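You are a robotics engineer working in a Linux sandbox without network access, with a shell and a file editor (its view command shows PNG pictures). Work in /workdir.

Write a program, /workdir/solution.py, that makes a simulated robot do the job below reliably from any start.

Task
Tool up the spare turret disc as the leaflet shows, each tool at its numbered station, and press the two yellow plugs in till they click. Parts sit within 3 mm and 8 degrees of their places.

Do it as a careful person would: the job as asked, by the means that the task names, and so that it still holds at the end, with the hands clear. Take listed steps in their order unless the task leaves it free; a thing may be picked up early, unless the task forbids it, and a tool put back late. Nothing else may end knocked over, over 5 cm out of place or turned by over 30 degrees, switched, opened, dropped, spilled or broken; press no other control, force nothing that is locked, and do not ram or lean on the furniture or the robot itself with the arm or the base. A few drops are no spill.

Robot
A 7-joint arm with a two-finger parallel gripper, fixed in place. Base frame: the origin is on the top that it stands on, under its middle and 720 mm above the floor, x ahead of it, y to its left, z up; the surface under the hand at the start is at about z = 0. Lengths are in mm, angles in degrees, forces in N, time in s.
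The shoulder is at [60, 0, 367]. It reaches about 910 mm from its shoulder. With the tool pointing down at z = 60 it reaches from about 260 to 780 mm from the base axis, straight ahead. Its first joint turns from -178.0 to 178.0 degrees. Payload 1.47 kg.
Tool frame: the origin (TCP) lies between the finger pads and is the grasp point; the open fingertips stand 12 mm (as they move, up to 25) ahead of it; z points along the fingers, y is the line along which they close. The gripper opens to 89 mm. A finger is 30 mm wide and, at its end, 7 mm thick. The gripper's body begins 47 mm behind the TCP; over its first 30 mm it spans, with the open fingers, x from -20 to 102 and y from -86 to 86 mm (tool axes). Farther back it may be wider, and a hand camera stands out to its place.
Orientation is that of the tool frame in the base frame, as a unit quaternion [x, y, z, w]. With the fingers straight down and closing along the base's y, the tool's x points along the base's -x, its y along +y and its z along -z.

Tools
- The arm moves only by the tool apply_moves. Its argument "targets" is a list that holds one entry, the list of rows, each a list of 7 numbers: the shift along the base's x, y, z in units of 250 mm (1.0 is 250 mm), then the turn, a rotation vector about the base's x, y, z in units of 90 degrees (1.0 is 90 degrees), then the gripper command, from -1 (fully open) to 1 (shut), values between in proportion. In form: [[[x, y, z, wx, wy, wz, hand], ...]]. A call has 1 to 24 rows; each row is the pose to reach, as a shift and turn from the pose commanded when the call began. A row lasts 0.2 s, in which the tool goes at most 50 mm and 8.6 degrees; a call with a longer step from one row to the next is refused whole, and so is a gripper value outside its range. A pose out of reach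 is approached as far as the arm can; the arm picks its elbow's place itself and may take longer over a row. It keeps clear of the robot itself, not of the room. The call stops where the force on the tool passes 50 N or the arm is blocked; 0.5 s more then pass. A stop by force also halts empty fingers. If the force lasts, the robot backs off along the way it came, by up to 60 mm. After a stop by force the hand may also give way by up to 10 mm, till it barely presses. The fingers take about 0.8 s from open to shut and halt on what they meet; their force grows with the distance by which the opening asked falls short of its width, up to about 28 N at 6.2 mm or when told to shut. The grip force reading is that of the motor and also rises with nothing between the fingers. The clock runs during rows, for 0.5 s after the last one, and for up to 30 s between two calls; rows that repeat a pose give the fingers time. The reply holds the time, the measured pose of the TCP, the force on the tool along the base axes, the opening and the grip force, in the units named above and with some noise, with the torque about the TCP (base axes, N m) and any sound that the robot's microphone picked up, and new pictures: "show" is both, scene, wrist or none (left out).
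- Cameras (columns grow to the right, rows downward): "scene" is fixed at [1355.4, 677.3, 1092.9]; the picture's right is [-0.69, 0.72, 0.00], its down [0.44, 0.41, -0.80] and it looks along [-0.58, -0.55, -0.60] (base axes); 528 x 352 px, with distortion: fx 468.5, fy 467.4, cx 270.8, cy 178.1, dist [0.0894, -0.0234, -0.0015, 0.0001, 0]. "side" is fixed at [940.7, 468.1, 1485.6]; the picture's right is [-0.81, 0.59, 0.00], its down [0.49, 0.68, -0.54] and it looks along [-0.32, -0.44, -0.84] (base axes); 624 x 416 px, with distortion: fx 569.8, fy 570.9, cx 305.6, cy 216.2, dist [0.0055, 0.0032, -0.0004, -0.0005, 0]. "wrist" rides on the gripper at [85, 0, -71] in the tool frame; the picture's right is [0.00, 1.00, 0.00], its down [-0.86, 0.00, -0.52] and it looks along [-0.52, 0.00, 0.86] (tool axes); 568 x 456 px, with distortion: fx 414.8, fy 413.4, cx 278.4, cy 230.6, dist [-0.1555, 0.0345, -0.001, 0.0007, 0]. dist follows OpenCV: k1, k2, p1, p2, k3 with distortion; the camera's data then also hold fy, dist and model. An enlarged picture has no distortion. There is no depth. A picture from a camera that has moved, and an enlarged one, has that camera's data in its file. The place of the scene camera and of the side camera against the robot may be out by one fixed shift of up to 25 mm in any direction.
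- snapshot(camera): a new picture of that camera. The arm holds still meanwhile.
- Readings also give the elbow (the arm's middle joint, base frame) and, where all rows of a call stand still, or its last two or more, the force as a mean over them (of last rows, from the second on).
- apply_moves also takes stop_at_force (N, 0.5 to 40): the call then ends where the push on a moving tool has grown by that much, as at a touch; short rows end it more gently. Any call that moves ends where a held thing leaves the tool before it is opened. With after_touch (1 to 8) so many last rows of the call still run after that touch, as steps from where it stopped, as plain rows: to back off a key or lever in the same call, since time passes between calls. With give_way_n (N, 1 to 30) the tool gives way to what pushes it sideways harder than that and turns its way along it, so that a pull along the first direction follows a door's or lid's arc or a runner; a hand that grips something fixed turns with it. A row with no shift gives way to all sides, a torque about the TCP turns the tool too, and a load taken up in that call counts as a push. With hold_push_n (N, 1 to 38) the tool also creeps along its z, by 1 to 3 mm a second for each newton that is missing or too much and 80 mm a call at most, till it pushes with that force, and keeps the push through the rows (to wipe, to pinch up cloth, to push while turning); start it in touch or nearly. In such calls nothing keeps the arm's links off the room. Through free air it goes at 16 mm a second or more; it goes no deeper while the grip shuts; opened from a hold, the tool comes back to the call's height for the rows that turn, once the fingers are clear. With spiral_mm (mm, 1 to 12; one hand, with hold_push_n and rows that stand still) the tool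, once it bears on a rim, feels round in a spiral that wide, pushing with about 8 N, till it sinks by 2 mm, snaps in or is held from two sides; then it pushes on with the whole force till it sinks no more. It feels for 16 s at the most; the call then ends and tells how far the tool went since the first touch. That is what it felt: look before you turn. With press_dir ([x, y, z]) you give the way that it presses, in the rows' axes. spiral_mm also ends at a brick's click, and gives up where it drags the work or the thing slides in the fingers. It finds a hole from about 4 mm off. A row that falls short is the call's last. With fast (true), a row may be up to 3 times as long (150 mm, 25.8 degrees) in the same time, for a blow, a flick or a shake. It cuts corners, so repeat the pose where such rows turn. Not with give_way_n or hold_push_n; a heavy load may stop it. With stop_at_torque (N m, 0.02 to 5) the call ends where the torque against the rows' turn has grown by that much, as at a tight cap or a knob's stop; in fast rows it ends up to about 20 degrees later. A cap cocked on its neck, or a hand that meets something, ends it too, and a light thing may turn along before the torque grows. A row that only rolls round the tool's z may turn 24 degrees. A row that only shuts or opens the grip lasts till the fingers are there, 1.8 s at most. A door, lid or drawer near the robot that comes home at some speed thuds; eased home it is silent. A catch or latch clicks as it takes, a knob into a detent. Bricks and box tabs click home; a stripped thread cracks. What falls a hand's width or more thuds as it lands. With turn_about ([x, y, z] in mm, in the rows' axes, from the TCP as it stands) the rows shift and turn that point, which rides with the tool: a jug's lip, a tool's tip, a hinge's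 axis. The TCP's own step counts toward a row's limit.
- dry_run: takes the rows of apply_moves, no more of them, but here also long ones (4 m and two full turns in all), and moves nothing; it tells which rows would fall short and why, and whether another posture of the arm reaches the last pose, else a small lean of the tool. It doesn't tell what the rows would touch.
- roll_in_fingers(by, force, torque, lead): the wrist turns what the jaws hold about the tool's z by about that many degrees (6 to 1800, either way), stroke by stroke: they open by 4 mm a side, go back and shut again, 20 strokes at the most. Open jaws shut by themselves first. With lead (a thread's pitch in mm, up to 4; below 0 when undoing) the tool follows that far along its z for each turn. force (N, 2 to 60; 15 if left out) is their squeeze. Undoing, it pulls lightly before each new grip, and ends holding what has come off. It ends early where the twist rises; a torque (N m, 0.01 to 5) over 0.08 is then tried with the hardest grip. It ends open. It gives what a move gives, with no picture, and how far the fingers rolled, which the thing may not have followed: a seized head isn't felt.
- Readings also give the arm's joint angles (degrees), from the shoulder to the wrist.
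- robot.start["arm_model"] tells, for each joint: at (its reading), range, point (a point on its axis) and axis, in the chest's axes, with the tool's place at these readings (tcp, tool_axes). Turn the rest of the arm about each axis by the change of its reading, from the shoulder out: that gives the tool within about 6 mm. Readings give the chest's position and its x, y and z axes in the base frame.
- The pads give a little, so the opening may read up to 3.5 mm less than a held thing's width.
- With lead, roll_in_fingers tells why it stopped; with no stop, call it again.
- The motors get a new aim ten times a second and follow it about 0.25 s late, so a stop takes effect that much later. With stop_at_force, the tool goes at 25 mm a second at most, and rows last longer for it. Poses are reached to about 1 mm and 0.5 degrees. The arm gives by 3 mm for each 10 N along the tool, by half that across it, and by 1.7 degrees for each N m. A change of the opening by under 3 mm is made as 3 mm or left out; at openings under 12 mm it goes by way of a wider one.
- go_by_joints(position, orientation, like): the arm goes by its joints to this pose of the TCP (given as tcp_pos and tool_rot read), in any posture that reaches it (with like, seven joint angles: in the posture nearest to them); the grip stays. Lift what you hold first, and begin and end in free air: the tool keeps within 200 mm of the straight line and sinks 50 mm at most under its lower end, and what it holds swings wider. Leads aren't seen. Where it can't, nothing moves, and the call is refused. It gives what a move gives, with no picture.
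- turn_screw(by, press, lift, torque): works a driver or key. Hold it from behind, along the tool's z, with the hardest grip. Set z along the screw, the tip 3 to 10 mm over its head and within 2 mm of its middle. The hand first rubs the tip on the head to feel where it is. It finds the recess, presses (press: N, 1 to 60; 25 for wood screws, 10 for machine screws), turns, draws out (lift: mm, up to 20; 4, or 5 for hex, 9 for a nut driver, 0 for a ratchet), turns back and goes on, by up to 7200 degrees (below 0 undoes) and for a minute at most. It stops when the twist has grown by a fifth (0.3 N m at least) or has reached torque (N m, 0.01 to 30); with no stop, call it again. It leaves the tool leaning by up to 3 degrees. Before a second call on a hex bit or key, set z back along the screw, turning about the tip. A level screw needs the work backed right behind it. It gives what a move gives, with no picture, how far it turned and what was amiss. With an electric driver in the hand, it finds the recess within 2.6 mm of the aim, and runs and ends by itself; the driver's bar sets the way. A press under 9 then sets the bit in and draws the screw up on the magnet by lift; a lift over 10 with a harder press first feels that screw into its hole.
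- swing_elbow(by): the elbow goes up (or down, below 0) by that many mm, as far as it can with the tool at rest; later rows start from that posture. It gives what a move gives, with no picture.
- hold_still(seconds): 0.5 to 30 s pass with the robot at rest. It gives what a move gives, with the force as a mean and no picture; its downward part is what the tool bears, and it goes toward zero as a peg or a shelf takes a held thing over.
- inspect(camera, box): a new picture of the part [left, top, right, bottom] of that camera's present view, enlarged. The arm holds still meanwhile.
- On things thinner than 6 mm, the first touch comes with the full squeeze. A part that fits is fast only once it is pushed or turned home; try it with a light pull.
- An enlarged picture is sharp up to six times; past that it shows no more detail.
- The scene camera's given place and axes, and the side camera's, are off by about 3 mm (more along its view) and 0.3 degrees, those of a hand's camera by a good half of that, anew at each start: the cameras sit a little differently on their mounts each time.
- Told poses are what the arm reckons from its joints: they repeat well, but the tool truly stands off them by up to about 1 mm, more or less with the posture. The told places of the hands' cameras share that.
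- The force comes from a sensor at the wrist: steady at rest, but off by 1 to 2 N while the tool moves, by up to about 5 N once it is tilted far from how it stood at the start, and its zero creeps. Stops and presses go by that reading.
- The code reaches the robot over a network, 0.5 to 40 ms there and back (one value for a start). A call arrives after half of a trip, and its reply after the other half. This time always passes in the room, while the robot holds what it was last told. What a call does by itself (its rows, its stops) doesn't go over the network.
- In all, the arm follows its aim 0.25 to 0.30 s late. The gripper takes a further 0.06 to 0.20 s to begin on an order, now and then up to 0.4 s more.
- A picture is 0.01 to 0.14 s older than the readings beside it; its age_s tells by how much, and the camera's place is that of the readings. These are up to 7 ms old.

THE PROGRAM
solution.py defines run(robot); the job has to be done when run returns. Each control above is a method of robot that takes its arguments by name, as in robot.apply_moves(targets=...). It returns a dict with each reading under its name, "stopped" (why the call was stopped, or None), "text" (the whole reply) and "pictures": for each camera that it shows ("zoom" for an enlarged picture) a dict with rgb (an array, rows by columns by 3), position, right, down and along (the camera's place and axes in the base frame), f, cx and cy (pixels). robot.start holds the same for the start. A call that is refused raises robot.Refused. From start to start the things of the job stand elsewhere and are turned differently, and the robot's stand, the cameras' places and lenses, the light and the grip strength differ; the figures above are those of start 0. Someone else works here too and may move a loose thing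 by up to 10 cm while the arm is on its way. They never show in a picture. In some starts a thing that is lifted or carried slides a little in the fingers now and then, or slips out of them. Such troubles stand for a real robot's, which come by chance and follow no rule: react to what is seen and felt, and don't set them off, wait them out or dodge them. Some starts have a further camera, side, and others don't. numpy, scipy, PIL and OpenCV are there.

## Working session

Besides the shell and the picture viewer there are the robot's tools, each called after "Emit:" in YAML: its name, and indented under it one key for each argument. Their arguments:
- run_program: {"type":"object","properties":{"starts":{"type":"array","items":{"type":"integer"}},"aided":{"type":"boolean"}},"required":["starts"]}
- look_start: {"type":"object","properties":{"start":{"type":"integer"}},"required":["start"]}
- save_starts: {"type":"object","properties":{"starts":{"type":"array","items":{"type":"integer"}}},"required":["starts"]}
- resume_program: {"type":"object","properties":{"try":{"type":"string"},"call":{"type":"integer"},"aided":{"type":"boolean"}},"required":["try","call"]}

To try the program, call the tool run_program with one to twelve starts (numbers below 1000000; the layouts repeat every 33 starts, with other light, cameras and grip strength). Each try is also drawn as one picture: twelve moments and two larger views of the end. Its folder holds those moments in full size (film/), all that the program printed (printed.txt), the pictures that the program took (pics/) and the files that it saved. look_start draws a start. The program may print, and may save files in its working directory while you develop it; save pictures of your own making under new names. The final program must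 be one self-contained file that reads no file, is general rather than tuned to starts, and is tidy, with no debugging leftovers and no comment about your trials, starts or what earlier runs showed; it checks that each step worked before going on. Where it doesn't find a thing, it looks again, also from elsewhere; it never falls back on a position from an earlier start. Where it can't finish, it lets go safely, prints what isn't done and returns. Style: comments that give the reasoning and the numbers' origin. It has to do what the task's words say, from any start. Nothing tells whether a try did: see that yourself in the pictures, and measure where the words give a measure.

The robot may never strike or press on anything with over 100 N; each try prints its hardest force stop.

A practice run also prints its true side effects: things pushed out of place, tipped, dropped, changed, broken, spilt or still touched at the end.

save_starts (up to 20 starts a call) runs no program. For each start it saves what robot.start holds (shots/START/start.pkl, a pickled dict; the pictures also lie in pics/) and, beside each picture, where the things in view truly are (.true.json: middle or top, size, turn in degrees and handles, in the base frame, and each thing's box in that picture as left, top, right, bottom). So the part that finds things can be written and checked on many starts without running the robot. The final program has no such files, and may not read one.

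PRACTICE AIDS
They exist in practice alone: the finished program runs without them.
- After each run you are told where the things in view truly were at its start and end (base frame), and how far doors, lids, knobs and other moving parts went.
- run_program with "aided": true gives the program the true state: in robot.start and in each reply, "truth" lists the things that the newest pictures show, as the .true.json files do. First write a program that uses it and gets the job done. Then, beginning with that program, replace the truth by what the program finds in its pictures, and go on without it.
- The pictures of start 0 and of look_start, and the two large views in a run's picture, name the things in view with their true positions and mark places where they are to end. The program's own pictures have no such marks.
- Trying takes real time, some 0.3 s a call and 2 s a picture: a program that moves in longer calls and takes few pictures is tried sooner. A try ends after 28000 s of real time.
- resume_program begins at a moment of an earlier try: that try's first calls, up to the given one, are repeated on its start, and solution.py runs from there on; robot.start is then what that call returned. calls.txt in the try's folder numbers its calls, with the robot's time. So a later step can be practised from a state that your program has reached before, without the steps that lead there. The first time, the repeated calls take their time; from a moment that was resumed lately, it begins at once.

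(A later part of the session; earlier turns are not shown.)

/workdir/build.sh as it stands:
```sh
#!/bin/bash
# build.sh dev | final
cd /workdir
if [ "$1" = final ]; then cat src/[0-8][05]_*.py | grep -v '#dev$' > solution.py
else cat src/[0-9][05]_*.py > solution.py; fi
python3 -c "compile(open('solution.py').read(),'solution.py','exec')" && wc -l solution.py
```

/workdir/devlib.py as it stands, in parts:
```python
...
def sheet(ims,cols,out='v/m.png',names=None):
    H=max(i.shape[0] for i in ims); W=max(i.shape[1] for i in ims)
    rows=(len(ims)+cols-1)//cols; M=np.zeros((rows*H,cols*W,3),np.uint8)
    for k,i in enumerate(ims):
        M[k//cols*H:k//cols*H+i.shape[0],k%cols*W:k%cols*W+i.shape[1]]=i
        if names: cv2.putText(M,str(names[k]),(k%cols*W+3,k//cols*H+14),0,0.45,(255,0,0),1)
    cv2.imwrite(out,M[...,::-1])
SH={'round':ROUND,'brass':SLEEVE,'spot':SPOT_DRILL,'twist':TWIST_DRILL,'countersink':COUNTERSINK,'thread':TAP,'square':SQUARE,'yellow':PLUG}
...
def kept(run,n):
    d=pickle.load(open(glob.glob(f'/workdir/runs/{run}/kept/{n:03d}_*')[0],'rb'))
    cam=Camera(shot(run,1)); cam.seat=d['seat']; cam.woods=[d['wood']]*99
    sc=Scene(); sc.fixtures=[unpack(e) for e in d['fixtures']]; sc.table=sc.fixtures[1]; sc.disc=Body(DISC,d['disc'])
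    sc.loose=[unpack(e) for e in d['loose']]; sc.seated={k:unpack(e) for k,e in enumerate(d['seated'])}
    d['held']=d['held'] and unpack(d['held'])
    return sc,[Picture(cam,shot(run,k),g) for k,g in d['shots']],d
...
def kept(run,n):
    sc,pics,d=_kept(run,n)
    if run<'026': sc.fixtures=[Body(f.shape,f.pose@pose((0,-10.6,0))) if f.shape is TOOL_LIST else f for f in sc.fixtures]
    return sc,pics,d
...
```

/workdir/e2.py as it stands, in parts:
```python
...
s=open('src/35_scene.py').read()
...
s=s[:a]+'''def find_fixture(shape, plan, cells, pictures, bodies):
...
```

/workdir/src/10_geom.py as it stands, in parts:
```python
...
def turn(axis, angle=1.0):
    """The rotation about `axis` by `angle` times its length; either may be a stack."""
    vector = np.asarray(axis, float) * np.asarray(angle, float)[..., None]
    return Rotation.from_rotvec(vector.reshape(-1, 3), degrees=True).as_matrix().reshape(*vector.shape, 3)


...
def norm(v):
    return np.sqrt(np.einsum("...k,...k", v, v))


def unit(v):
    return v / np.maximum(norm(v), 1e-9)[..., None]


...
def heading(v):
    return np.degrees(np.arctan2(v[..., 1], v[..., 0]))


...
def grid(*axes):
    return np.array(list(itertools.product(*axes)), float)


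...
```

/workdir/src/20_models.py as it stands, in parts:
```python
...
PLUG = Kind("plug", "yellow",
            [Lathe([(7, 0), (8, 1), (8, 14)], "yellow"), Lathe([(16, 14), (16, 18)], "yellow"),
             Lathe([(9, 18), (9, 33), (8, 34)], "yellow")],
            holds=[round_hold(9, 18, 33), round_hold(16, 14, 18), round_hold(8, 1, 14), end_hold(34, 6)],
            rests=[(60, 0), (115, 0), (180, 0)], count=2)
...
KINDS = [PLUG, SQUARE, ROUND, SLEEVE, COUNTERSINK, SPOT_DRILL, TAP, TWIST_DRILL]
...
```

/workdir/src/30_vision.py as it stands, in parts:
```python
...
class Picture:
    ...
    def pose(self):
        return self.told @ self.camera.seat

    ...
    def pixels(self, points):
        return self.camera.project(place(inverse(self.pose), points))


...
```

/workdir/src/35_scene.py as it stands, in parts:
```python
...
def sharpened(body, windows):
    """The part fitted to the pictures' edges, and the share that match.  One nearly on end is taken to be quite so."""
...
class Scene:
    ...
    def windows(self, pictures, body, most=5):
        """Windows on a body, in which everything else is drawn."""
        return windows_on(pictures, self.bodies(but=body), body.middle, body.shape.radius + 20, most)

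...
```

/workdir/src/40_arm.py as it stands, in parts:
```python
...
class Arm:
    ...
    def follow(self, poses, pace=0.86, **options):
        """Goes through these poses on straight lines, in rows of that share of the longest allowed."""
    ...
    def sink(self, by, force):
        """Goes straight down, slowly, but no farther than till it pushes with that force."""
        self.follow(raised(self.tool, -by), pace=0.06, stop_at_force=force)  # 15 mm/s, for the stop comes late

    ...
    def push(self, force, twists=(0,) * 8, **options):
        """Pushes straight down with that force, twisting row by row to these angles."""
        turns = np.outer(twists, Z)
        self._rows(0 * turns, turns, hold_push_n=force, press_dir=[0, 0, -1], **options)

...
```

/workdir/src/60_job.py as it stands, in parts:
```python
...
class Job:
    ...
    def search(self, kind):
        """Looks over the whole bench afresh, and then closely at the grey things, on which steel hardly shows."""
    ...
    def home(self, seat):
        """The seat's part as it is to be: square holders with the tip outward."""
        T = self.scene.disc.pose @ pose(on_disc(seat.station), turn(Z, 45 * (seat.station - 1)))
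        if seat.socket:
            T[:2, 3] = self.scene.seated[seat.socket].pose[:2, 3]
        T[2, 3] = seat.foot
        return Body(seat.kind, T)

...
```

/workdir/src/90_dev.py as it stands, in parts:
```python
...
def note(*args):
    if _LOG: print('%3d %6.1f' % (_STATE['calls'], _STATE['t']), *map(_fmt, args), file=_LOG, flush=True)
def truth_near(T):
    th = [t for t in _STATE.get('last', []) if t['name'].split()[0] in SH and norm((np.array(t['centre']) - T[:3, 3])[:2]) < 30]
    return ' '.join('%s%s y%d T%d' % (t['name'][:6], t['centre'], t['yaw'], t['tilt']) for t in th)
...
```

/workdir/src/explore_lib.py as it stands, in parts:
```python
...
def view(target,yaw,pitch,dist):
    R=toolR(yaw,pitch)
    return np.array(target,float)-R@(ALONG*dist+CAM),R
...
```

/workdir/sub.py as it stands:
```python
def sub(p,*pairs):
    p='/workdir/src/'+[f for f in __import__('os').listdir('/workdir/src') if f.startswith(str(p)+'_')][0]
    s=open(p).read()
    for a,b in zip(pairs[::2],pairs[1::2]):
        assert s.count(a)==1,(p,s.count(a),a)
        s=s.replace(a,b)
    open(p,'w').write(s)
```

```bash
cd /workdir && python3 - <<'EOF'
from sub import sub
sub(60, '''    def insert(self, seat, transfer):
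        """Puts the held part into its hole and tells whether it was felt to go right home."""
        arm, reach = self.arm, transfer.end
        goal = reach.part.pose.copy()

        def left():
            return (arm.tool @ arm.held.pose)[2, 3] - seat.foot

''', '''    def lower(self, seat, till):
        """Lowers the held part over its hole till its foot is at that height, and tells whether it met something.

        A shank finds its hole from 1.5 mm off, so where it meets the rim it is tried 2 mm aside, all round,
        first along the camera's view.  A plug fits closer and needs the robot's own spiral, which would
        bring a longer shank down too fast.
        """
        arm, above = self.arm, self.arm.tool
        for aside, way in [(0, 0), *grid([2], (90, 270, 30, 210, 150, 330))]:
            if aside:
                arm.follow(pose(turn(Z, heading(above[:3, 1]) + way) @ (aside, 0, 0)) @ above)
            arm.sink(arm.foot() - till, 8)
            note("left", arm.foot() - seat.foot, aside, way, truth_near(self.home(seat).pose)) #dev
            if not arm.stopped or abs(arm.foot() - seat.mouth) > 4:
                return bool(arm.stopped)
            if seat.kind is PLUG:
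                arm.push(4, spiral_mm=4)
                note("left after spiral", arm.foot() - seat.foot) #dev
                break
        return True

    def insert(self, seat, transfer):
        """Puts the held part into its hole and tells whether it was felt to go right home."""
        arm, reach = self.arm, transfer.end
        goal = reach.part.pose.copy()

        def left():
            return arm.foot() - seat.foot

''', '''            arm.sink(left() - (short if short > 1 else -3), 8)
            note("left", left(), truth_near(goal)) #dev
            touched = bool(arm.stopped)
            if touched and abs(left() - seat.depth) < 4:
                arm.push(4, spiral_mm=4)
                note("left after spiral", left()) #dev
''', '''            touched = self.lower(seat, seat.foot + (short if short > 1 else -3))
''')
sub(40, '''    def grip_left(self):''', '''    def foot(self):
        """The height of the held part's foot."""
        return (self.tool @ self.held.pose)[2, 3]

    def grip_left(self):''')
EOF
./build.sh dev; cat exp_rim.py; cat exp_lay.py
```

```text
2192 solution.py

# experiment: aim 7 mm off at the first go for some seats
_see_hole = Job.see_hole; _N = Counter()
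def _off_hole(self, seat, picture, part):
    _N[seat] += 1
    off = turn(Z, 77 * SEATS.index(seat))[:2, 0] * 7 * (_N[seat] <= 2 and seat.station in (1, 3, 2, 4, 7))
    return _see_hole(self, seat, picture, part) + off
Job.see_hole = _off_hole

# experiment: lay the tools down gently, look at them, and only then do the job
def _work(self):
    self.get_bearings()
    rnd = np.random.default_rng(int(abs(self.scene.disc.pose[0, 3] * 1000)))
    for _ in range(2):
        for kind in (SPOT_DRILL, TAP, TWIST_DRILL):
            try:
                part = next((b for b in self.scene.loose if b.shape is kind and b.pose[2, 2] < 0.5), None) or self.find(kind)
                if not part: continue
                space = self.space(but=part); start = Site(space, part)
                sites = [s for some in self.table_sites(kind, space) for s in some if s.part.pose[2, 2] < 0.5]
                tr = next((t for t in (best_transfer(start, sites[k], self.whim(part)) for k in rnd.permutation(len(sites))) if t.hold), None)
                if not tr: continue
                self.pick(part, tr); self.set_down(tr.end)
                for _ in range(2):
                    laid = self.scene.loose[-1] if self.scene.loose[-1].shape is kind else next(b for b in self.scene.loose if b.shape is kind)
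                    self.look_closely(laid.middle)
                    got = [b for b in self.scene.loose if norm(b.middle - laid.middle) < 60 and b.pose[2, 2] < 0.5]
                    same = got and got[0].shape is kind and got[0].pose[:3, 2] @ laid.pose[:3, 2] > 0
                    note("LAID", kind.name, laid.middle, "ok" if same else "FLIPPED" if got and got[0].shape is kind else "OTHER " + got[0].shape.name if got else "MISSED", got and got[0].middle - laid.middle)
                    if not same:
                        for b in got: self.scene.loose.remove(b)
                        self.scene.loose.append(Body(kind, got[0].pose @ pose(kind.middle, turn(X, 180)) @ pose(-kind.middle)) if got and got[0].shape is kind else laid)
            except Trouble as trouble:
                note("TROUBLE", trouble); self.recover(trouble)
    for _ in range(2):
        for seat in SEATS: self.fill(seat)
        self.check_seats()
        if len(self.scene.seated) == len(SEATS): break
Job.work = _work
```

```bash
cd /workdir && cat src/30_vision.py
```

```text
# -------------------------------------------------------------------- seeing

CAMERA_MOUNT = pose((85, 0, -71), turn(Y, -31) @ turn(Z, 90))  # as told; axes: right, down, along


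class Camera:
    """The hand camera's lens, and what has been learnt of it: its true seat, and the colour of wood."""

    def __init__(self, shot):
        self.height, self.width = shot["rgb"].shape[:2]
        self.f, self.centre = np.array([shot["f"], shot.get("fy", shot["f"])]), np.array([shot["cx"], shot["cy"]])
        self.dist = np.array(shot.get("dist", np.zeros(5)), float)
        pixels = np.dstack(np.meshgrid(np.arange(self.width), np.arange(self.height))).reshape(-1, 1, 2)
        lens = np.array([[self.f[0], 0, self.centre[0]], [0, self.f[1], self.centre[1]], [0, 0, 1]])
        flat = cv2.undistortPointsIter(pixels.astype(float), lens, self.dist, None, None, (cv2.TERM_CRITERIA_COUNT, 20, 0))
        self.rays = np.float32(np.dstack([flat.reshape(self.height, self.width, 2), np.ones((self.height, self.width))]))
        self.seat = np.eye(4)
        self.woods = [(5.0, 0.12, 0.31)]  # see log_colours

    def project(self, points):
        return np.stack(self.columns_and_rows(points), -1)

    def columns_and_rows(self, points):
        """Where points in the camera's frame show; what is behind it lands far outside."""
        depth = np.maximum(points[..., 2], 1.0)
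        x, y = points[..., 0] / depth, points[..., 1] / depth
        k1, k2, p1, p2, k3 = self.dist
        r2 = np.minimum(x * x + y * y, 2.0)
        scale = 1 + r2 * (k1 + r2 * (k2 + r2 * k3)) + 2 * (p1 * y + p2 * x)
        return (x * scale + p2 * r2) * self.f[0] + self.centre[0], (y * scale + p1 * r2) * self.f[1] + self.centre[1]


def log_colours(rgb):
    """Brightness, red against green and green against blue, as logarithms; the 20 damps grain in the dark."""
    r, g, b = np.moveaxis(np.log(rgb + 20), -1, 0)
    return np.stack([(r + g + b) / 3, r - g, g - b], -1)


class Picture:
    """A picture of the hand camera, with the hand as it then stood."""

    def __init__(self, camera, shot, gap):
        self.camera, self.rgb = camera, shot["rgb"]
        axes = np.column_stack([shot["right"], shot["down"], shot["along"]])
        self.told = pose(shot["position"], Rotation.from_matrix(axes).as_matrix())
        self.hand = Body(hand_shape(round(gap)), self.told @ inverse(CAMERA_MOUNT))
        self.smooth = cv2.GaussianBlur(self.rgb.astype(np.float32), (0, 0), 0.8)
        # Exposure and white balance float, so colours are taken against the table's wood.
        some = log_colours(self.smooth[::4, ::4]).reshape(-1, 3)
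        self.wood = np.float32(np.median(camera.woods, axis=0))
        for spread in ((0.6, 0.15, 0.13), (0.3, 0.07, 0.09)):  # paper is 0.23 bluer, and so stays out
            wooden = (abs(some - self.wood) < spread).all(1)
            if wooden.mean() > 0.04:
                self.wood = np.median(some[wooden], axis=0)
        camera.woods.append(self.wood)

    @property
    def pose(self):
        return self.told @ self.camera.seat

    @property
    def eye(self):
        return self.pose[:3, 3]

    def pixels(self, points):
        return self.camera.project(place(inverse(self.pose), points))


def likelihoods(colours):
    """Log density of each finish at each colour, over a floor that stands for glints and stray things."""
    fits, channels = np.full((len(FINISHES), len(colours)), -1.5, np.float32), colours.T.copy()
    for fit, looks in zip(fits, FINISHES.values()):
        for mean, spread in np.float32(looks)[..., None]:
            np.maximum(fit, -0.5 * (((channels - mean) / spread) ** 2).sum(0) - np.log(spread).sum(), out=fit)
    return fits


class Window:
    """A picture, or its part round a place, beside what the known bodies would show there.

    `gain[paint]` tells for each pixel how much better that paint explains it than they do.
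    """

    def __init__(self, picture, bodies, about=None, radius=0, cells=150):
        self.picture, camera = picture, picture.camera
        low, high = np.zeros(2), np.array([camera.width, camera.height])
        if about is not None:
            ball = picture.pixels(about + radius * DIRECTIONS)
            low, high = np.clip(ball.min(0), 0, high - 1), np.clip(ball.max(0), 1, high)
        self.range = picture.eye[2] if about is None else norm(about - picture.eye)
        self.stride = int(np.ceil((high - low).max() / cells))
        self.low = low.astype(int)
        self.cut = tuple(slice(a, int(np.ceil(b)), self.stride) for a, b in zip(self.low[::-1], high[::-1]))
        rays = camera.rays[self.cut]
        self.size = np.array(rays.shape[1::-1])
        self.depth = np.full(self.size.prod(), 1e5, np.float32)
        self.paint = np.full(self.size.prod(), PAINT["any"], np.uint8)
        self._draw([picture.hand, *bodies], rays.reshape(-1, 3))
        # Where two paints meet, the pixels are a blend and tell nothing.
        labels, brush = self.paint.reshape(rays.shape[:2]), np.ones((3 if self.stride > 1 else 4,) * 2)
        self.telling = ((cv2.erode(labels, brush) == cv2.dilate(labels, brush)) & (labels != PAINT["any"])).ravel()

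    def _draw(self, bodies, rays):
        ways = unit(rays)
        for body in bodies:
            camera = inverse(body.pose) @ self.picture.pose
            R, eye = camera[:3, :3], camera[:3, 3]
            for piece in body.shape.pieces:
                to = np.float32((piece.middle - eye) @ R)
                slack = to @ to - piece.radius ** 2
                near = np.flatnonzero(ways @ to > (np.sqrt(slack) if slack > 0 else -np.inf))
                for some in in_lots(near, 2000):
                    turned = rays[some] @ R.T
                    depth, entries = piece.cast(eye, turned)
                    front = depth < self.depth[some]
                    self.depth[some[front]] = depth[front]
                    paints = piece.paints[entries[:, front].argmax(0)]
                    self.paint[some[front]] = body.shape.marked(eye + depth[front, None] * turned[front], paints)

    def colours(self):
        return log_colours(self.picture.smooth[self.cut]).reshape(-1, 3) - self.picture.wood

    @cached_property
    def gain(self):
        colours = self.colours()
        fits = likelihoods(colours)
        known = np.take_along_axis(fits, self.paint[None], 0)
        # Each paint is judged by how far it falls short of the best, and by no more than a factor of e**4.
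        floor = np.maximum(known, fits[[PAINT[kind.paint] for kind in KINDS]].max(0)) - 4
        gain = np.minimum(np.maximum(fits, floor) - np.maximum(known, floor), 4) / 4
        gain[PAINT["any"]] = 0
        # Any grey face can pass for steel.  But the steel things are slim, and so unlike most of the 50 mm round them.
        half = int(np.clip(25 * self.picture.camera.f[0] / self.range / self.stride, 1, 60))
        usual = cv2.medianBlur(np.uint8(self.picture.smooth[self.cut]), 2 * half + 1).reshape(-1, 3)
        unlike = norm((colours + self.picture.wood - log_colours(np.float32(usual))) / np.float32([0.12, 0.04, 0.04]))
        gain[PAINT["steel"]] = np.minimum(gain[PAINT["steel"]], np.maximum(unlike - 0.7, 0))
        return np.float16(gain * self.telling)

    def look_up(self, points):
        """For points in the camera's frame: their cells, and which of them lie open to view."""
        column, row = (np.rint((at - low) / self.stride).astype(int)
                       for at, low in zip(self.picture.camera.columns_and_rows(points), self.low))
        inside = (column >= 0) & (column < self.size[0]) & (row >= 0) & (row < self.size[1])
        index = (row * self.size[0] + column) * inside
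        return index, inside & (points[..., 2] < self.depth[index] + 4)


def windows_on(pictures, bodies, about, radius, most=5):
    """Windows round a place, of the pictures that show most of it."""
    def shown(picture):
        ball = picture.pixels(about + 0.5 * radius * DIRECTIONS)
        return ((ball > 0) & (ball < picture.rgb.shape[1::-1])).all(1).mean()

    nearest = sorted((p for p in pictures if shown(p) > 0.25), key=lambda p: norm(p.eye - about))
    windows = [Window(picture, bodies, about, radius) for picture in nearest[:most + 4]]
    core = about + 0.4 * radius * DIRECTIONS
    core[:, 2] = abs(core[:, 2])

    def worth(window):
        index, shows = window.look_up(place(inverse(window.picture.pose), core))
        return (shows & window.telling[index]).mean() / norm(window.picture.eye - about)

    return sorted(windows, key=worth, reverse=True)[:most]


def evidence(shape, poses, windows, every=1):
    """For each pose: the area (mm2, summed over the windows) that speaks for it less the area that
    speaks against it, and the whole area that was in view."""
    points, normals, paints, areas = shape.skin
    points, normals, paints = points[::every], normals[::every], paints[::every]
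    total, seen = np.zeros((2, len(poses)))
    back = inverse(poses)
    for window in windows:
        eye = place(back, window.picture.eye)
        facing = (eye @ normals.T - (points * normals).sum(1)) / norm(eye - shape.middle)[:, None]
        shown = areas[((eye - shape.middle) @ DIRECTIONS.T).argmax(1), ::every] * np.maximum(facing, 0) * every
        some = np.flatnonzero(shown > 0)
        k, j = np.divmod(some, len(points))
        seen_at = place(inverse(window.picture.pose) @ poses, points).reshape(-1, 3).take(some, axis=0)
        index, shows = window.look_up(seen_at)
        weight = shown.take(some) * (window.range / norm(seen_at)) ** 2 * (shows & window.telling[index])
        total += np.bincount(k, weight * window.gain[paints[j], index], len(poses))
        seen += np.bincount(k, weight, len(poses))
    return total, seen


def agreement_of(body, windows):
    """The share of the body's seen area that speaks for it (below 0: against it), and that area."""
    total, seen = evidence(body.shape, body.pose[None], windows)
    return total[0] / (seen[0] + 1), seen[0]


def merit(total, seen):
    """Evidence, with a bonus where next to nothing speaks against it; else the pose that covers the most would win."""
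    return total * np.clip(total / (seen + 1), 0.75, 1)


def as_matrix(spread):
    return np.diag(spread) if np.ndim(spread) == 1 else spread


def climb(shape, seeds, windows, spread, settle=lambda poses: poses, oddness=lambda poses: 0):
    """Random hill climbing from several poses at once, in ever smaller steps; the weaker ones drop out.

    `spread` is the first size of the steps (see fit_edges); `settle` sets poses down.
    Returns the best pose, its evidence, and the share of its area that agrees.
    """
    random = np.random.default_rng(0)
    for size in np.geomspace(1, 0.12, 9):
        steps = random.normal(size=(len(seeds), 28, 6)) * size
        steps[:, 0] = 0
        steps[:, 1:10, 3:] = 0
        steps = steps @ as_matrix(spread).T
        tries = settle(nudged(seeds[:, None], place(seeds, shape.middle)[:, None], steps).reshape(-1, 4, 4))
        total, seen = evidence(shape, tries, windows, 2 if size > 0.4 else 1)
        total -= oddness(tries) * abs(total)
        merits = merit(total, seen)
        best = merits.reshape(len(seeds), -1).argmax(1) + 28 * np.arange(len(seeds))
        best = best[np.argsort(-merits[best])][:max(2, len(seeds) * 3 // 4)]
        seeds = tries[best]
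    return seeds[0], total[best[0]], total[best[0]] / (seen[best[0]] + 1)


def edge_terms(body, window, reach):
    """Matches the body's edges to colour steps up to `reach` pixels to their side.

    Returns for each edge point the pixels that it should move, how clear that step is, how much edge it
    stands for, its place in the camera's frame, and how many pixels a shift by 1 mm along each axis is worth.
    """
    picture, project = window.picture, window.picture.camera.project
    points, ways, lengths = body.shape.seen_edges(place(inverse(body.pose), picture.eye))
    to_camera = inverse(picture.pose) @ body.pose
    points, ways = place(to_camera, points), ways @ to_camera[:3, :3].T
    pixels = project(points)
    along = project(points + 0.1 * ways) - pixels
    across = unit(along)[:, ::-1] * [1, -1]
    keep = np.ones(len(points), bool)
    for side in (-1, 1):  # both sides of the edge must be clear of the fingers and of nearer things
        aside = np.column_stack([across, 0 * lengths]) * points[:, 2:] * side * (reach + 2) / picture.camera.f[0]
        keep &= window.look_up((points + aside) * (1 - 8 / points[:, 2:]))[1]
    keep &= window.look_up(points)[1]
    points, pixels, across, spans = points[keep], pixels[keep], across[keep], (10 * norm(along) * lengths)[keep]
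    if not keep.any():
        return spans, spans, spans, points, points
    steps = np.arange(-reach - 1.5, reach + 1.6, 0.5)
    profile = 0
    for beside in (-1, 0, 1):
        spots = np.float32(pixels[:, None] + steps[:, None] * across[:, None] + beside * across[:, None, ::-1] * [1, -1])
        profile += cv2.remap(picture.smooth, spots[..., 0], spots[..., 1], cv2.INTER_LINEAR, None, cv2.BORDER_REPLICATE) / 3
    rise, steps = norm(profile[:, 2:] - profile[:, :-2]), steps[2:-2]
    before, here, after = rise[:, :-2], rise[:, 1:-1], rise[:, 2:]
    contrast = here * (here >= before) * (here >= after) / (profile[:, 2:-2].mean(-1) + 40)
    best = np.arange(len(rise)), (np.minimum(contrast, 0.18) * np.exp(-(steps / (0.85 * reach)) ** 2)).argmax(1)
    bend = np.minimum(before[best] - 2 * here[best] + after[best], -1e-6)
    moves = steps[best[1]] + np.clip(0.25 * (before[best] - after[best]) / bend, -0.25, 0.25)
    rates = np.column_stack([((project(points + 0.1 * axis) - pixels) * across).sum(1) * 10 for axis in (X, Y, Z)])
    return moves, np.clip((contrast[best] - 0.02) / 0.07, 0, 1), np.minimum(spans / 4, 1), points, rates


def fit_edges(body, windows, spread, reaches=(6, 4, 3, 2, 2), seat_spread=(0,) * 6):
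    """Moves the body till its edges lie on those of the pictures (Gauss-Newton with a robust loss).

    `spread` is how far it is expected to move along and about the base's axes, or a 6x6 matrix
    whose columns are such moves.  With `seat_spread` the camera's seat is corrected as well.
    Returns the fitted body, the share of its edges that match a clear step, and how many points those are.
    """
    camera = windows[0].picture.camera
    freedom = np.zeros((12, 12))
    freedom[:6, :6] = as_matrix(spread)
    freedom[6:, 6:] = as_matrix(seat_spread)
    gone = np.zeros(12)
    for reach in reaches:
        terms = []
        for window in windows:
            *found, points, rates = edge_terms(body, window, reach)
            R = window.picture.pose[:3, :3]
            levers = place(window.picture.pose, points) - body.middle
            terms.append(np.column_stack([*found, rates @ R.T, np.radians(np.cross(levers, rates @ R.T)),
                                          -rates, -np.radians(np.cross(points, rates))]))
        terms = np.vstack(terms)
        (moves, clear, sizes), J = terms[:, :3].T, terms[:, 3:] @ freedom
        step = np.zeros(12)
        for _ in range(6):
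            # Neighbouring points err alike, so each counts as a measurement good to 1.5 pixels only.
            trust = clear * sizes / (1 + ((moves - J @ step) / (0.3 * reach)) ** 2) / 1.5 ** 2
            step = np.linalg.solve(J.T @ (J * trust[:, None]) + np.eye(12), J.T @ (trust * moves) - gone)
        gone += step
        twist = freedom @ step
        body = Body(body.shape, nudged(body.pose, body.middle, twist[:6]))
        camera.seat = camera.seat @ pose(twist[6:9], turn(twist[9:]))
    matches = (clear * sizes) @ (abs(moves - J @ step) < 0.8)
    return body, matches / (sizes.sum() + 1), matches


def seat_camera(pictures, body, windows_for):
    """Finds how the camera truly sits on the hand, and returns the body fitted with that.

    The open fingers tell its shift.  A body seen with the hand turned several ways tells its tilt.
    """
    camera, pads = pictures[0].camera, open_pads()

    def from_pads(picture, seat):
        camera.seat = seat
        _, _, matches = fit_edges(Body(pads, picture.hand.pose), [Window(picture, [])], np.zeros(6),
                                  (16, 12, 8, 5, 3, 2), (3, 3, 6, 0, 0, 0))
        return matches, camera.seat

    # From a start that is far off, the fit may settle on one finger alone.
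    starts = pose(grid((-3, 0, 3), (-2, 2), (-5, 0, 5)))
    _, rough = max(map(from_pads, itertools.cycle(pictures), starts), key=lambda fit: fit[0])
    camera.seat = np.median([from_pads(picture, rough)[1] for picture in pictures], axis=0)
    tilts = np.zeros((6, 6))  # about the finger tips, which so stay where they were seen
    tilts[:, 3:] = 0.3 * np.vstack([np.radians(np.cross(place(inverse(CAMERA_MOUNT), (-15, 0, 10)), np.eye(3))).T, np.eye(3)])
    return fit_edges(body, windows_for(), (3, 3, 1, 0, 0, 2), (10, 8, 6, 4, 3, 2, 2), tilts)[0]


def plan_view(windows, cells, heights, paints):
    """For each paint and height, the mean gain over a grid of places."""
    points = np.float32([np.dstack([cells, np.full(cells.shape[:2], height)]) for height in heights])
    total, count = np.zeros((len(paints), *points.shape[:-1]), np.float32), np.full(points.shape[:-1], 0.7, np.float32)
    for window in windows:
        for k, layer in enumerate(points):
            index, shows = window.look_up(place(inverse(window.picture.pose), layer))
            shows &= window.telling[index]
            total[:, k] += window.gain[[PAINT[paint] for paint in paints]][:, index] * shows
            count[k] += shows
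    return total / count


def cells_over(low, high, step):
    return np.dstack(np.meshgrid(np.arange(low[0], high[0], step), np.arange(low[1], high[1], step), indexing="ij"))


def peaks(values, cells, least):
    """Places where the values are greatest in their neighbourhood, the greatest first."""
    top = (values >= cv2.dilate(values, np.ones((7, 7)))) & (values > least)
    return cells[top][np.argsort(-values[top])]
```

```bash
cd /workdir && cat src/35_scene.py
```

```text
# ----------------------------------------------------------------- the scene

def find_table(pictures):
    """The table as the rectangle round the largest stretch of wood at z = 0."""
    cells = cells_over((-1200, -1200), (1200, 1200), 10)
    votes = np.zeros(cells.shape[:2])
    for picture in pictures:
        window = Window(picture, [Body(MOUNT, np.eye(4))])
        index, shows = window.look_up(place(inverse(picture.pose), np.dstack([cells, 0 * votes])))
        wooden = likelihoods(window.colours())[PAINT["wood"]] > 3
        votes += shows * np.where(wooden[index], 1, -0.4)
    wood = cv2.morphologyEx((votes > 0).astype(np.uint8), cv2.MORPH_OPEN, np.ones((4, 4)))
    count, labels, stats, _ = cv2.connectedComponentsWithStats(wood)
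    if count < 2:
        return None
    top = np.isin(labels, 1 + np.flatnonzero(stats[1:, cv2.CC_STAT_AREA] > 0.15 * stats[1:, cv2.CC_STAT_AREA].max()))
    (x, y), (length, width), angle = cv2.minAreaRect(cells[top].astype(np.float32))
    length, width = length / 2 - 30, width / 2 - 30  # short of the edges, where the floor shows
    slab = block((-length, length), (-width, width), (-30, 0), "wood")
    return Body(Shape([slab]), pose((x, y, 0), turn(Z, angle)))


def find_fixture(shape, plan, cells, pictures, bodies):
    """A large thing that stands flat on the table, sought round the broadest patches of its paint in a plan.

    Returns it, or None, and the share of its edges that match.
    """
    unexplained = np.maximum(plan, 0) * (Relief(bodies, 12).under(cells) < 1)
    x, y, yaw = grid(range(-90, 91, 30), range(-90, 91, 30), range(0, 360, 15)).T
    shifts = pose(np.column_stack([x, y, 0 * x]), turn(Z, yaw)) @ pose(-shape.middle)
    found = [(0, None, 0)]
    for spot in peaks(cv2.GaussianBlur(unexplained, (0, 0), 5), cells, 0.15)[:3]:
        about = np.array([*spot, shape.middle[2]])
        for _ in range(3):  # a patch may be broadest at one end, so the search moves on with what it finds
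            windows, seeds = windows_on(pictures, bodies, about, shape.radius + 90), pose(about) @ shifts
            seeds = seeds[np.argsort(-evidence(shape, seeds, windows, 3)[0])[:10]]
            T, total, agreement = climb(shape, seeds, windows, (12, 12, 0, 0, 0, 6))
            if agreement < 0.2:
                break
            body, matched, _ = fit_edges(Body(shape, T), windows, (8, 8, 0, 0, 0, 4), (14, 10, 8, 6, 4, 3, 2))
            found.append((total * matched, body, matched))
            if norm(body.middle - about) < 40:
                break
            about = body.middle
    return max(found, key=lambda f: f[0])[1:]


def read_numbers(disc, pictures):
    """The disc turned so that its x axis points to station 1, and the lead of that reading over the next.

    The printed numbers are compared with drawn ones.  All stand upright for someone at station 1.
    """
    size, scale = 48, 0.5
    drawn = np.zeros((8, size, size), np.uint8)
    for k, digit in enumerate(drawn):
        cv2.putText(digit, str(k + 1), (10, 39), cv2.FONT_HERSHEY_SIMPLEX, 1.45, 255, 4)
    drawn = cv2.GaussianBlur(np.hstack(drawn).astype(np.float32), (0, 0), 2)
    patch = np.dstack([*(np.mgrid[:size, :size] - size / 2) * scale, np.zeros((size, size))])
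    spots = np.hstack([patch + on_disc(k, NUMBER_RADIUS) for k in range(1, 9)])
    turns = [disc.pose @ pose(rot=turn(Z, 45 * k)) for k in range(8)]
    agreement = []
    for T in turns:
        views = [log_colours(cv2.remap(p.smooth, np.float32(p.pixels(place(T, spots))), None, cv2.INTER_LINEAR, None,
                                       cv2.BORDER_REPLICATE))[..., 0] - p.wood[0] for p in pictures]
        agreement.append(np.corrcoef(drawn.ravel(), -np.median(views, axis=0).ravel())[0, 1])
    return Body(DISC, turns[np.argmax(agreement)]), np.diff(np.sort(agreement))[-1]


def holes_of(bodies):
    """The middle of each deep hole's mouth."""
    return [place(body.pose, mark.at) for body in bodies for mark in body.shape.marks if mark.depth > 20]


def resting_poses(kind, spot, holes):
    """Groups of poses in which a part may lie round a spot: one for each way to rest, one for holes."""
    groups = []
    for rest in kind.rests:
        plain = kind.turned and abs(rest[2, 2]) > 0.99
        shifts = np.linspace(-10, 10, 7 if plain else 3)
        x, y, yaw = grid(shifts, shifts, [0] if plain else range(0, 360, 18)).T
        groups.append(pose(np.column_stack([x + spot[0], y + spot[1], 0 * x]), turn(Z, yaw) @ rest) @ pose(-kind.heart))
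    return groups + [pose(mouth, turn(Z, np.arange(0, 360, 360 if kind.turned else 10))) for mouth in holes]


def leaning_poses(kind, spot):
    """Poses of every slant round a spot, for a part that has fallen against something."""
    slants = turn(Z, heading(DIRECTIONS)) @ turn(Y, angle_between(DIRECTIONS, Z))
    x, y, roll = (grid((-9, 0, 9), (-9, 0, 9), [0]) if kind.turned else grid([0], [0], range(0, 360, 30))).T
    poses = pose(np.column_stack([x + spot[0], y + spot[1], 0 * x]), slants[:, None] @ turn(Z, roll))
    return poses.reshape(-1, 4, 4) @ pose(-kind.heart)


def can_stay(part, others):
    """Whether a part is inside nothing and has its weight over the places where it touches, give or take 5 mm."""
    points = place(part.pose, part.shape.shell)
    gaps = np.min([other.shape.distance(place(inverse(other.pose), points)) for other in others], axis=0)
    if part.pose[2, 2] > 0.9:  # it may stand in a hole, so it only must not float
        return gaps.min() < 6
    gaps[(gaps < 0) & (Relief(others, -2).under(points) < points[:, 2])] = 0  # in a hole
    touching = points[gaps < max(gaps.min(), 0) + 4, :2] - place(part.pose, part.shape.heart)[:2]
    return -5 < gaps.min() < 6 and (touching @ ring(1, 0)[:, :2].T).max(0).min() > -5


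def sharpened(body, windows):
    """The part fitted to the pictures' edges, and the share that match.  One nearly on end is taken to be quite so."""
    fitted, matched, _ = fit_edges(body, windows, (3, 3, 2, 4, 4, 5), (7, 5, 4, 3, 2))
    axis = fitted.pose[:3, 2]
    if abs(axis[2]) > np.cos(np.radians(3.5)):
        righting = np.concatenate([np.zeros(3), rotation_vector(swing(axis, Z * np.sign(axis[2])))])
        fitted = Body(body.shape, nudged(fitted.pose, fitted.middle, righting))
        fitted, matched, _ = fit_edges(fitted, windows, (2, 2, 1, 0, 0, 3), (3, 2, 2))
    return Body(body.shape, fitted.pose, body.agreement), matched


LOOK_ALIKES = {paint: paints for paints in (["brass", "yellow"], ["black", "steel"]) for paint in paints}


class Scene:
    """What is known of the bench: the fixtures, the loose parts, and the parts seated in the disc."""

    def __init__(self):
        self.fixtures, self.loose, self.seated = [Body(MOUNT, np.eye(4))], [], {}
        self.table = self.disc = None

    def firm(self):
        return [*self.fixtures, *[self.disc] * bool(self.disc), *self.seated.values()]

    def bodies(self, but=None):
        return [b for b in self.firm() + self.loose if b is not but]

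    def unseated(self, paints):
        """The kinds of these paints of which some may be loose."""
        seated = [body.shape for body in self.seated.values()]
        return [kind for kind in KINDS if kind.paint in paints and seated.count(kind) < kind.count]

    def windows(self, pictures, body, most=5):
        """Windows on a body, in which everything else is drawn."""
        return windows_on(pictures, self.bodies(but=body), body.middle, body.shape.radius + 20, most)

    def cells(self, step):
        corners = place(self.table.pose, self.table.shape.corners)
        return cells_over(corners.min(0) - 20, corners.max(0) + 20, step)

    def find_fixtures(self, pictures):
        """Looks for the table and the large things on it, and tells whether all were found."""
        self.fixtures, self.disc, self.table = self.fixtures[:1], None, find_table(pictures)
        if not self.table:
            return False
        self.fixtures.append(self.table)
        cells, wholes = self.cells(8), [Window(picture, self.fixtures) for picture in pictures]
        sought = [(DISC, "alu", 50), (HOLDER_RACK, "orange", 35), (TOOL_RACK, "slate", 35),
                  (LEAFLET, "paper", 110), (TOOL_LIST, "paper", 110)]
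        sure = True
        for shape, paint, height in sought:
            plan = plan_view(wholes, cells, [height], [paint])[0, 0]
            body, matched = find_fixture(shape, plan, cells, pictures, self.bodies())
            note("fixture", paint, matched, body and body.pose[:2, 3], body and heading(body.pose[:3, 0])) #dev
            sure &= matched > 0.25  # a right fit matches about half of the edges
            if shape is DISC:
                self.disc = body
            elif body:
                self.fixtures.append(body)
        return sure

    def refit_fixtures(self, pictures):
        for k, body in list(enumerate(self.fixtures))[2:]:
            self.fixtures[k] = fit_edges(body, self.windows(pictures, body), (3, 3, 0, 0, 0, 1))[0]

    def guesses(self, kinds, spot, windows, earlier):
        """The parts and poses that the colours at a spot speak for about equally, each with its evidence."""
        ground = Relief(self.firm(), -6)  # narrowed, so that a small error does not set a part on a hole's rim
        props = Relief(self.bodies())

        def settle(kind, poses):
            outside = np.vstack([kind.corners[::3], kind.skin[0][::4]])
            return raised(poses, -ground.room(place(poses, outside)))

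        def best_of(kind, poses, count):
            poses = settle(kind, poses)
            return poses[np.argsort(-merit(*evidence(kind, poses, windows, 3)))[:count]]

        def climbed(kind, seeds):
            T, total, agreement = climb(kind, seeds, windows, (3, 3, 0, 4, 4, 9), partial(settle, kind), kind.oddness)
            return total, Body(kind, T, agreement)

        def leading(found):
            return [(total, body) for total, body in found if total > max(0.8 * max(t for t, _ in found), 120)]

        found, holes = [], [mouth for mouth in holes_of(self.firm()) if norm(mouth[:2] - spot[:2]) < 25]
        for kind in kinds:
            seeds = [best_of(kind, group, 2) for group in resting_poses(kind, spot, holes)]
            seeds = np.vstack(seeds + ([earlier.pose[None]] if earlier and earlier.shape is kind else []))
            upright = seeds[:, 2, 2] > 0.9
            found += [climbed(kind, seeds[~upright]), climbed(kind, seeds[upright])]
            if holes:  # it may be stuck part of the way in, which is rare
                seeds = raised(found[-1][1].pose, (8, 16, 26, 38))
                T, total, agreement = climb(kind, seeds, windows, (3, 3, 4, 4, 4, 9))
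                found.append((0.85 * total, Body(kind, T, agreement)))
            if np.ptp(props.under(cells_over(spot - kind.radius, spot + kind.radius, 4))) > 5:
                found.append(climbed(kind, best_of(kind, leaning_poses(kind, spot), 6)))
        found = leading(found)
        return leading(found + [climbed(body.shape, best_of(body.shape, body.pose @ body.shape.twins, 5))
                                for _, body in found if body.pose[2, 2] < 0.9 or not body.shape.turned])

    def identify(self, kinds, spot, windows, earlier=None):
        """The part that best explains what is at a spot, by colours and edges; None if nothing does."""
        best, least, guesses = None, 0, self.guesses(kinds, spot, windows, earlier)
        if earlier:
            agreement, area = agreement_of(earlier, windows)
            guesses.append((agreement * area, Body(earlier.shape, earlier.pose, agreement)))
        for total, body in guesses:
            # Shadows and dark sides can pass for a lying part, hardly for an upright one.
            enough = 0.06 if body.pose[2, 2] > 0.98 else 0.2
            views = sum(evidence(body.shape, body.pose[None], [window])[0][0] > 15 for window in windows)
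            # Print is no part, and the boards' pale margins and ledges are no steel.
            on_board = Relief(self.fixtures[2:], 25 * (body.shape.paint == "steel")).under(body.middle) > 60
            if body.agreement > 1.4 * enough and (views > 1 or earlier) and not on_board:
                body, matched = sharpened(body, windows)
                body.note = total, body.agreement, matched #dev
                sure = matched > max(0.3, enough / body.agreement) and can_stay(body, self.bodies())
                if sure and total * (0.6 + matched) > least:
                    best, least = body, total * (0.6 + matched)
        return best

    def find_parts(self, pictures, cells):
        """Adds the parts that these pictures show on a grid of places and that are not yet known.

        Plain paints come first; steel mirrors what is round it, so it is sought in what is left.
        """
        def likely(windows, cells):
            layers = plan_view(windows, cells, (10, 30, 50, 72), paints).max(0)
            return np.max([cv2.GaussianBlur(layer, (0, 0), 1.0) for layer in layers], axis=0)

        for paints, rivals in ((["brass", "yellow"], []), (["black"], ["steel"]), (["steel"], [])):
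            if not self.unseated(paints):
                continue
            wholes = (Window(picture, self.bodies(), cells=300) for picture in pictures)
            for spot in peaks(likely(wholes, cells), cells, 0.15)[:16]:
                windows = windows_on(pictures, self.bodies(), np.array([*spot, 40]), 95)
                if windows and likely(windows, cells_over(spot - 8, spot + 9, 4)).max() > 0.15:
                    body = self.identify(self.unseated(paints + rivals), spot, windows)
                    self.loose += [body] * bool(body)

    def revise(self, pictures, cells):
        """Brings what is known of a grid of places up to date with new pictures of it."""
        for earlier in [body for body in self.loose if norm(cells - body.middle[:2]).min() < 4]:
            windows = windows_on(pictures, self.bodies(but=earlier), earlier.middle, 85)
            if windows and agreement_of(earlier, windows)[1] > 250:
                self.loose.remove(earlier)
                body = self.identify(self.unseated(LOOK_ALIKES[earlier.shape.paint]), earlier.middle, windows, earlier)
                self.loose += [body] * bool(body)
        self.find_parts(pictures, cells)
```

```bash
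cd /workdir && grep -H -B4 "FLIPPED" runs/030_*/log.txt | grep "kept\|FLIPPED" | cut -c1-150; grep -n "TROUBLE\|twist" runs/030_start55/log.txt | cut -c1-170 | tail -32
```

```text
runs/030_start50/log.txt- 44   97.5 kept 4 held pics [19]
runs/030_start50/log.txt- 53  110.6 kept 5 close pics [20, 21]
runs/030_start50/log.txt: 53  110.6 LAID spot drill [-120.0 -460.8 6.6] FLIPPED [1.7 -4.9 -3.6]
runs/030_start57/log.txt- 44  103.1 kept 4 held pics [19]
runs/030_start57/log.txt- 53  117.8 kept 5 close pics [20, 21]
runs/030_start57/log.txt: 53  117.8 LAID spot drill [480.1 -0.1 3.9] FLIPPED [-2.6 1.4 2.6]
runs/030_start57/log.txt-174  330.5 kept 28 close pics [56, 57]
runs/030_start57/log.txt:174  330.5 LAID twist drill [479.8 -0.2 5.9] FLIPPED [-0.2 -3.2 -0.6]
25: 61  124.5     close twist drill [ 119 -236   66] e[-0.4 0.4 0.2] T0/0 dy0 (832.85 0.68 0.70)
40: 88  169.6     close twist drill [ 119 -236   66] e[-0.6 0.1 0.3] T0/0 dy0 (876.91 0.71 0.71)
43: 91  175.0 hover [0.1 0.2 0.0] 0.66 0.84 283.15 twist [119.0, -236.0, 66.0] y180 T0
48:107  201.2     close twist drill [-180 -421    6] e[-0.2 -0.0 -0.1] T90/90 dy0 (2090.64 0.80 0.74)
49:107  201.2 LAID twist drill [-180.3 -421.4 5.1] ok [0.1 0.3 0.8]
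51:111  207.3     close twist drill [-180 -421    6] e[-0.1 -0.1 -0.2] T90/90 dy0 (2133.58 0.82 0.75)
52:111  207.3 LAID twist drill [-180.2 -421.0 5.9] ok [0.1 -0.0 -0.1]
79:155  283.6 hover [0.2 -0.1 0.0] 0.73 0.78 1256.97 twist [-180.0, -421.0, 6.0] y90 T90
84:169  305.6     close twist drill [ -20 -440    6] e[-0.7 -0.9 -0.2] T90/90 dy0 (1956.20 0.74 0.66)
85:169  305.6 LAID twist drill [-19.8 -440.8 5.3] ok [-0.9 -0.1 0.5]
87:173  311.4     close twist drill [ -20 -440    6] e[-0.6 -0.9 0.5] T89/90 dy0 (2078.49 0.79 0.62)
88:173  311.4 LAID twist drill [-20.7 -440.9 5.8] ok [0.1 -0.0 0.7]
171:266  487.3 left after twist 3.28
172:267  489.8 left after twist 3.18
293:391  703.3 TROUBLE the hand can't get at the sleeve
440:546  972.4 ==== twist drill at station 3
442:551  981.3     close twist drill [ -20 -440    6] e[-0.5 -0.8 -0.3] T89/90 dy0 (2130.61 0.81 0.63)
447:553  986.6 hover [-0.1 0.8 0.0] 0.67 0.83 953.93 twist [-20.0, -440.0, 6.0] y0 T90
450:558 1000.1 TROUBLE the twist drill slipped out of the fingers
452:563 1007.8     close MISSING twist drill [470.0, 59.0, 6.0] T90
453:563 1007.8 ==== twist drill at station 3
455:567 1012.9     close twist drill [470  59   6] e[-0.2 -2.7 -0.0] T90/90 dy0 (2068.03 0.79 0.65)
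459:570 1017.2 hover [-0.4 1.0 0.0] 0.79 0.70 1258.74 twist [470.0, 59.0, 6.0] y1 T90
469:581 1038.3 left 1.79 brass [210.0, -230.0, 77.0] y-165 T0 round [210.0, -230.0, 52.0] y173 T0 twist [210.0, -229.0, 165.0] y-101 T180
471:584 1040.9 after True 0.69 310.33 brass [210.0, -230.0, 77.0] y-165 T0 round [210.0, -230.0, 52.0] y173 T0 twist [211.0, -230.0, 117.0] y-102 T179
480:591 1054.3 final round holder at station 3 0.91 brass [210.0, -230.0, 77.0] y-165 T0 round [210.0, -230.0, 52.0] y173 T0 twist [211.0, -230.0, 117.0] y-102 T179
484:591 1054.3 final sleeve at station 3 0.68 brass [210.0, -230.0, 77.0] y-165 T0 round [210.0, -230.0, 52.0] y173 T0 twist [211.0, -230.0, 117.0] y-102 T179
488:591 1054.3 final twist drill at station 3 0.69 brass [210.0, -230.0, 77.0] y-165 T0 round [210.0, -230.0, 52.0] y173 T0 twist [211.0, -230.0, 117.0] y-102 T179
```

```bash
cd /workdir && cat > t36.py <<'EOF'
exec(open('/workdir/devlib.py').read())
# gather lying tools with their true direction
data=[]
for run in sorted(glob.glob('runs/030_*')):
    run=run[5:]; n=None
    for l in open(f'runs/{run}/log.txt'):
        m=re.search(r'kept (\d+) close',l)
        if m: n=int(m.group(1))
        if 'LAID' in l:
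            kind=[k for k in KINDS if k.name in l][0]
            sc,P,d=kept(run,n)
            b=min((b for b in sc.loose if b.shape is kind),key=lambda b:norm(b.middle-d['about']))
            t=min((t for t in d['truth'] if SH.get(t['name'].split()[0]) is kind),key=lambda t:norm(t['centre']-b.middle),default=None)
            data.append((run,n,kind.name,b.pose))
pickle.dump(data,open('lying.pkl','wb')); print(len(data))
def strip(p,T,L,s=3):
    a=T[:3,2]; side=unit(np.cross(a,p.eye-T[:3,3]))
    z,w=np.meshgrid(np.arange(-8,129,1/s),np.arange(-9,9,1/s))
    pts=T[:3,3]+z[...,None]*a+w[...,None]*side
    return cv2.remap(p.rgb,np.float32(p.pixels(pts)),None,cv2.INTER_CUBIC)
for name in ('spot drill','twist drill','thread tap'):
    ims=[];names=[]
    for run,n,k,T in [e for e in data if e[2]==name][::2]:
        sc,P,d=kept(run,n); b=[b for b in sc.loose if np.allclose(b.pose,T)][0]
        b=sharpened(b,sc.windows(P,b))[0]
        for p in P: ims.append(strip(p,b.pose,b.shape.length)); names.append('')
    sheet(ims[:30],3,'v/%s.png'%name[:4].strip())
EOF
python3 t36.py && python3 -c "
import cv2,numpy as np
cv2.imwrite('/workdir/v/m.png',np.vstack([cv2.imread('/workdir/v/%s.png'%n) for n in ('spot','twis')]))"
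```

```text
94
```

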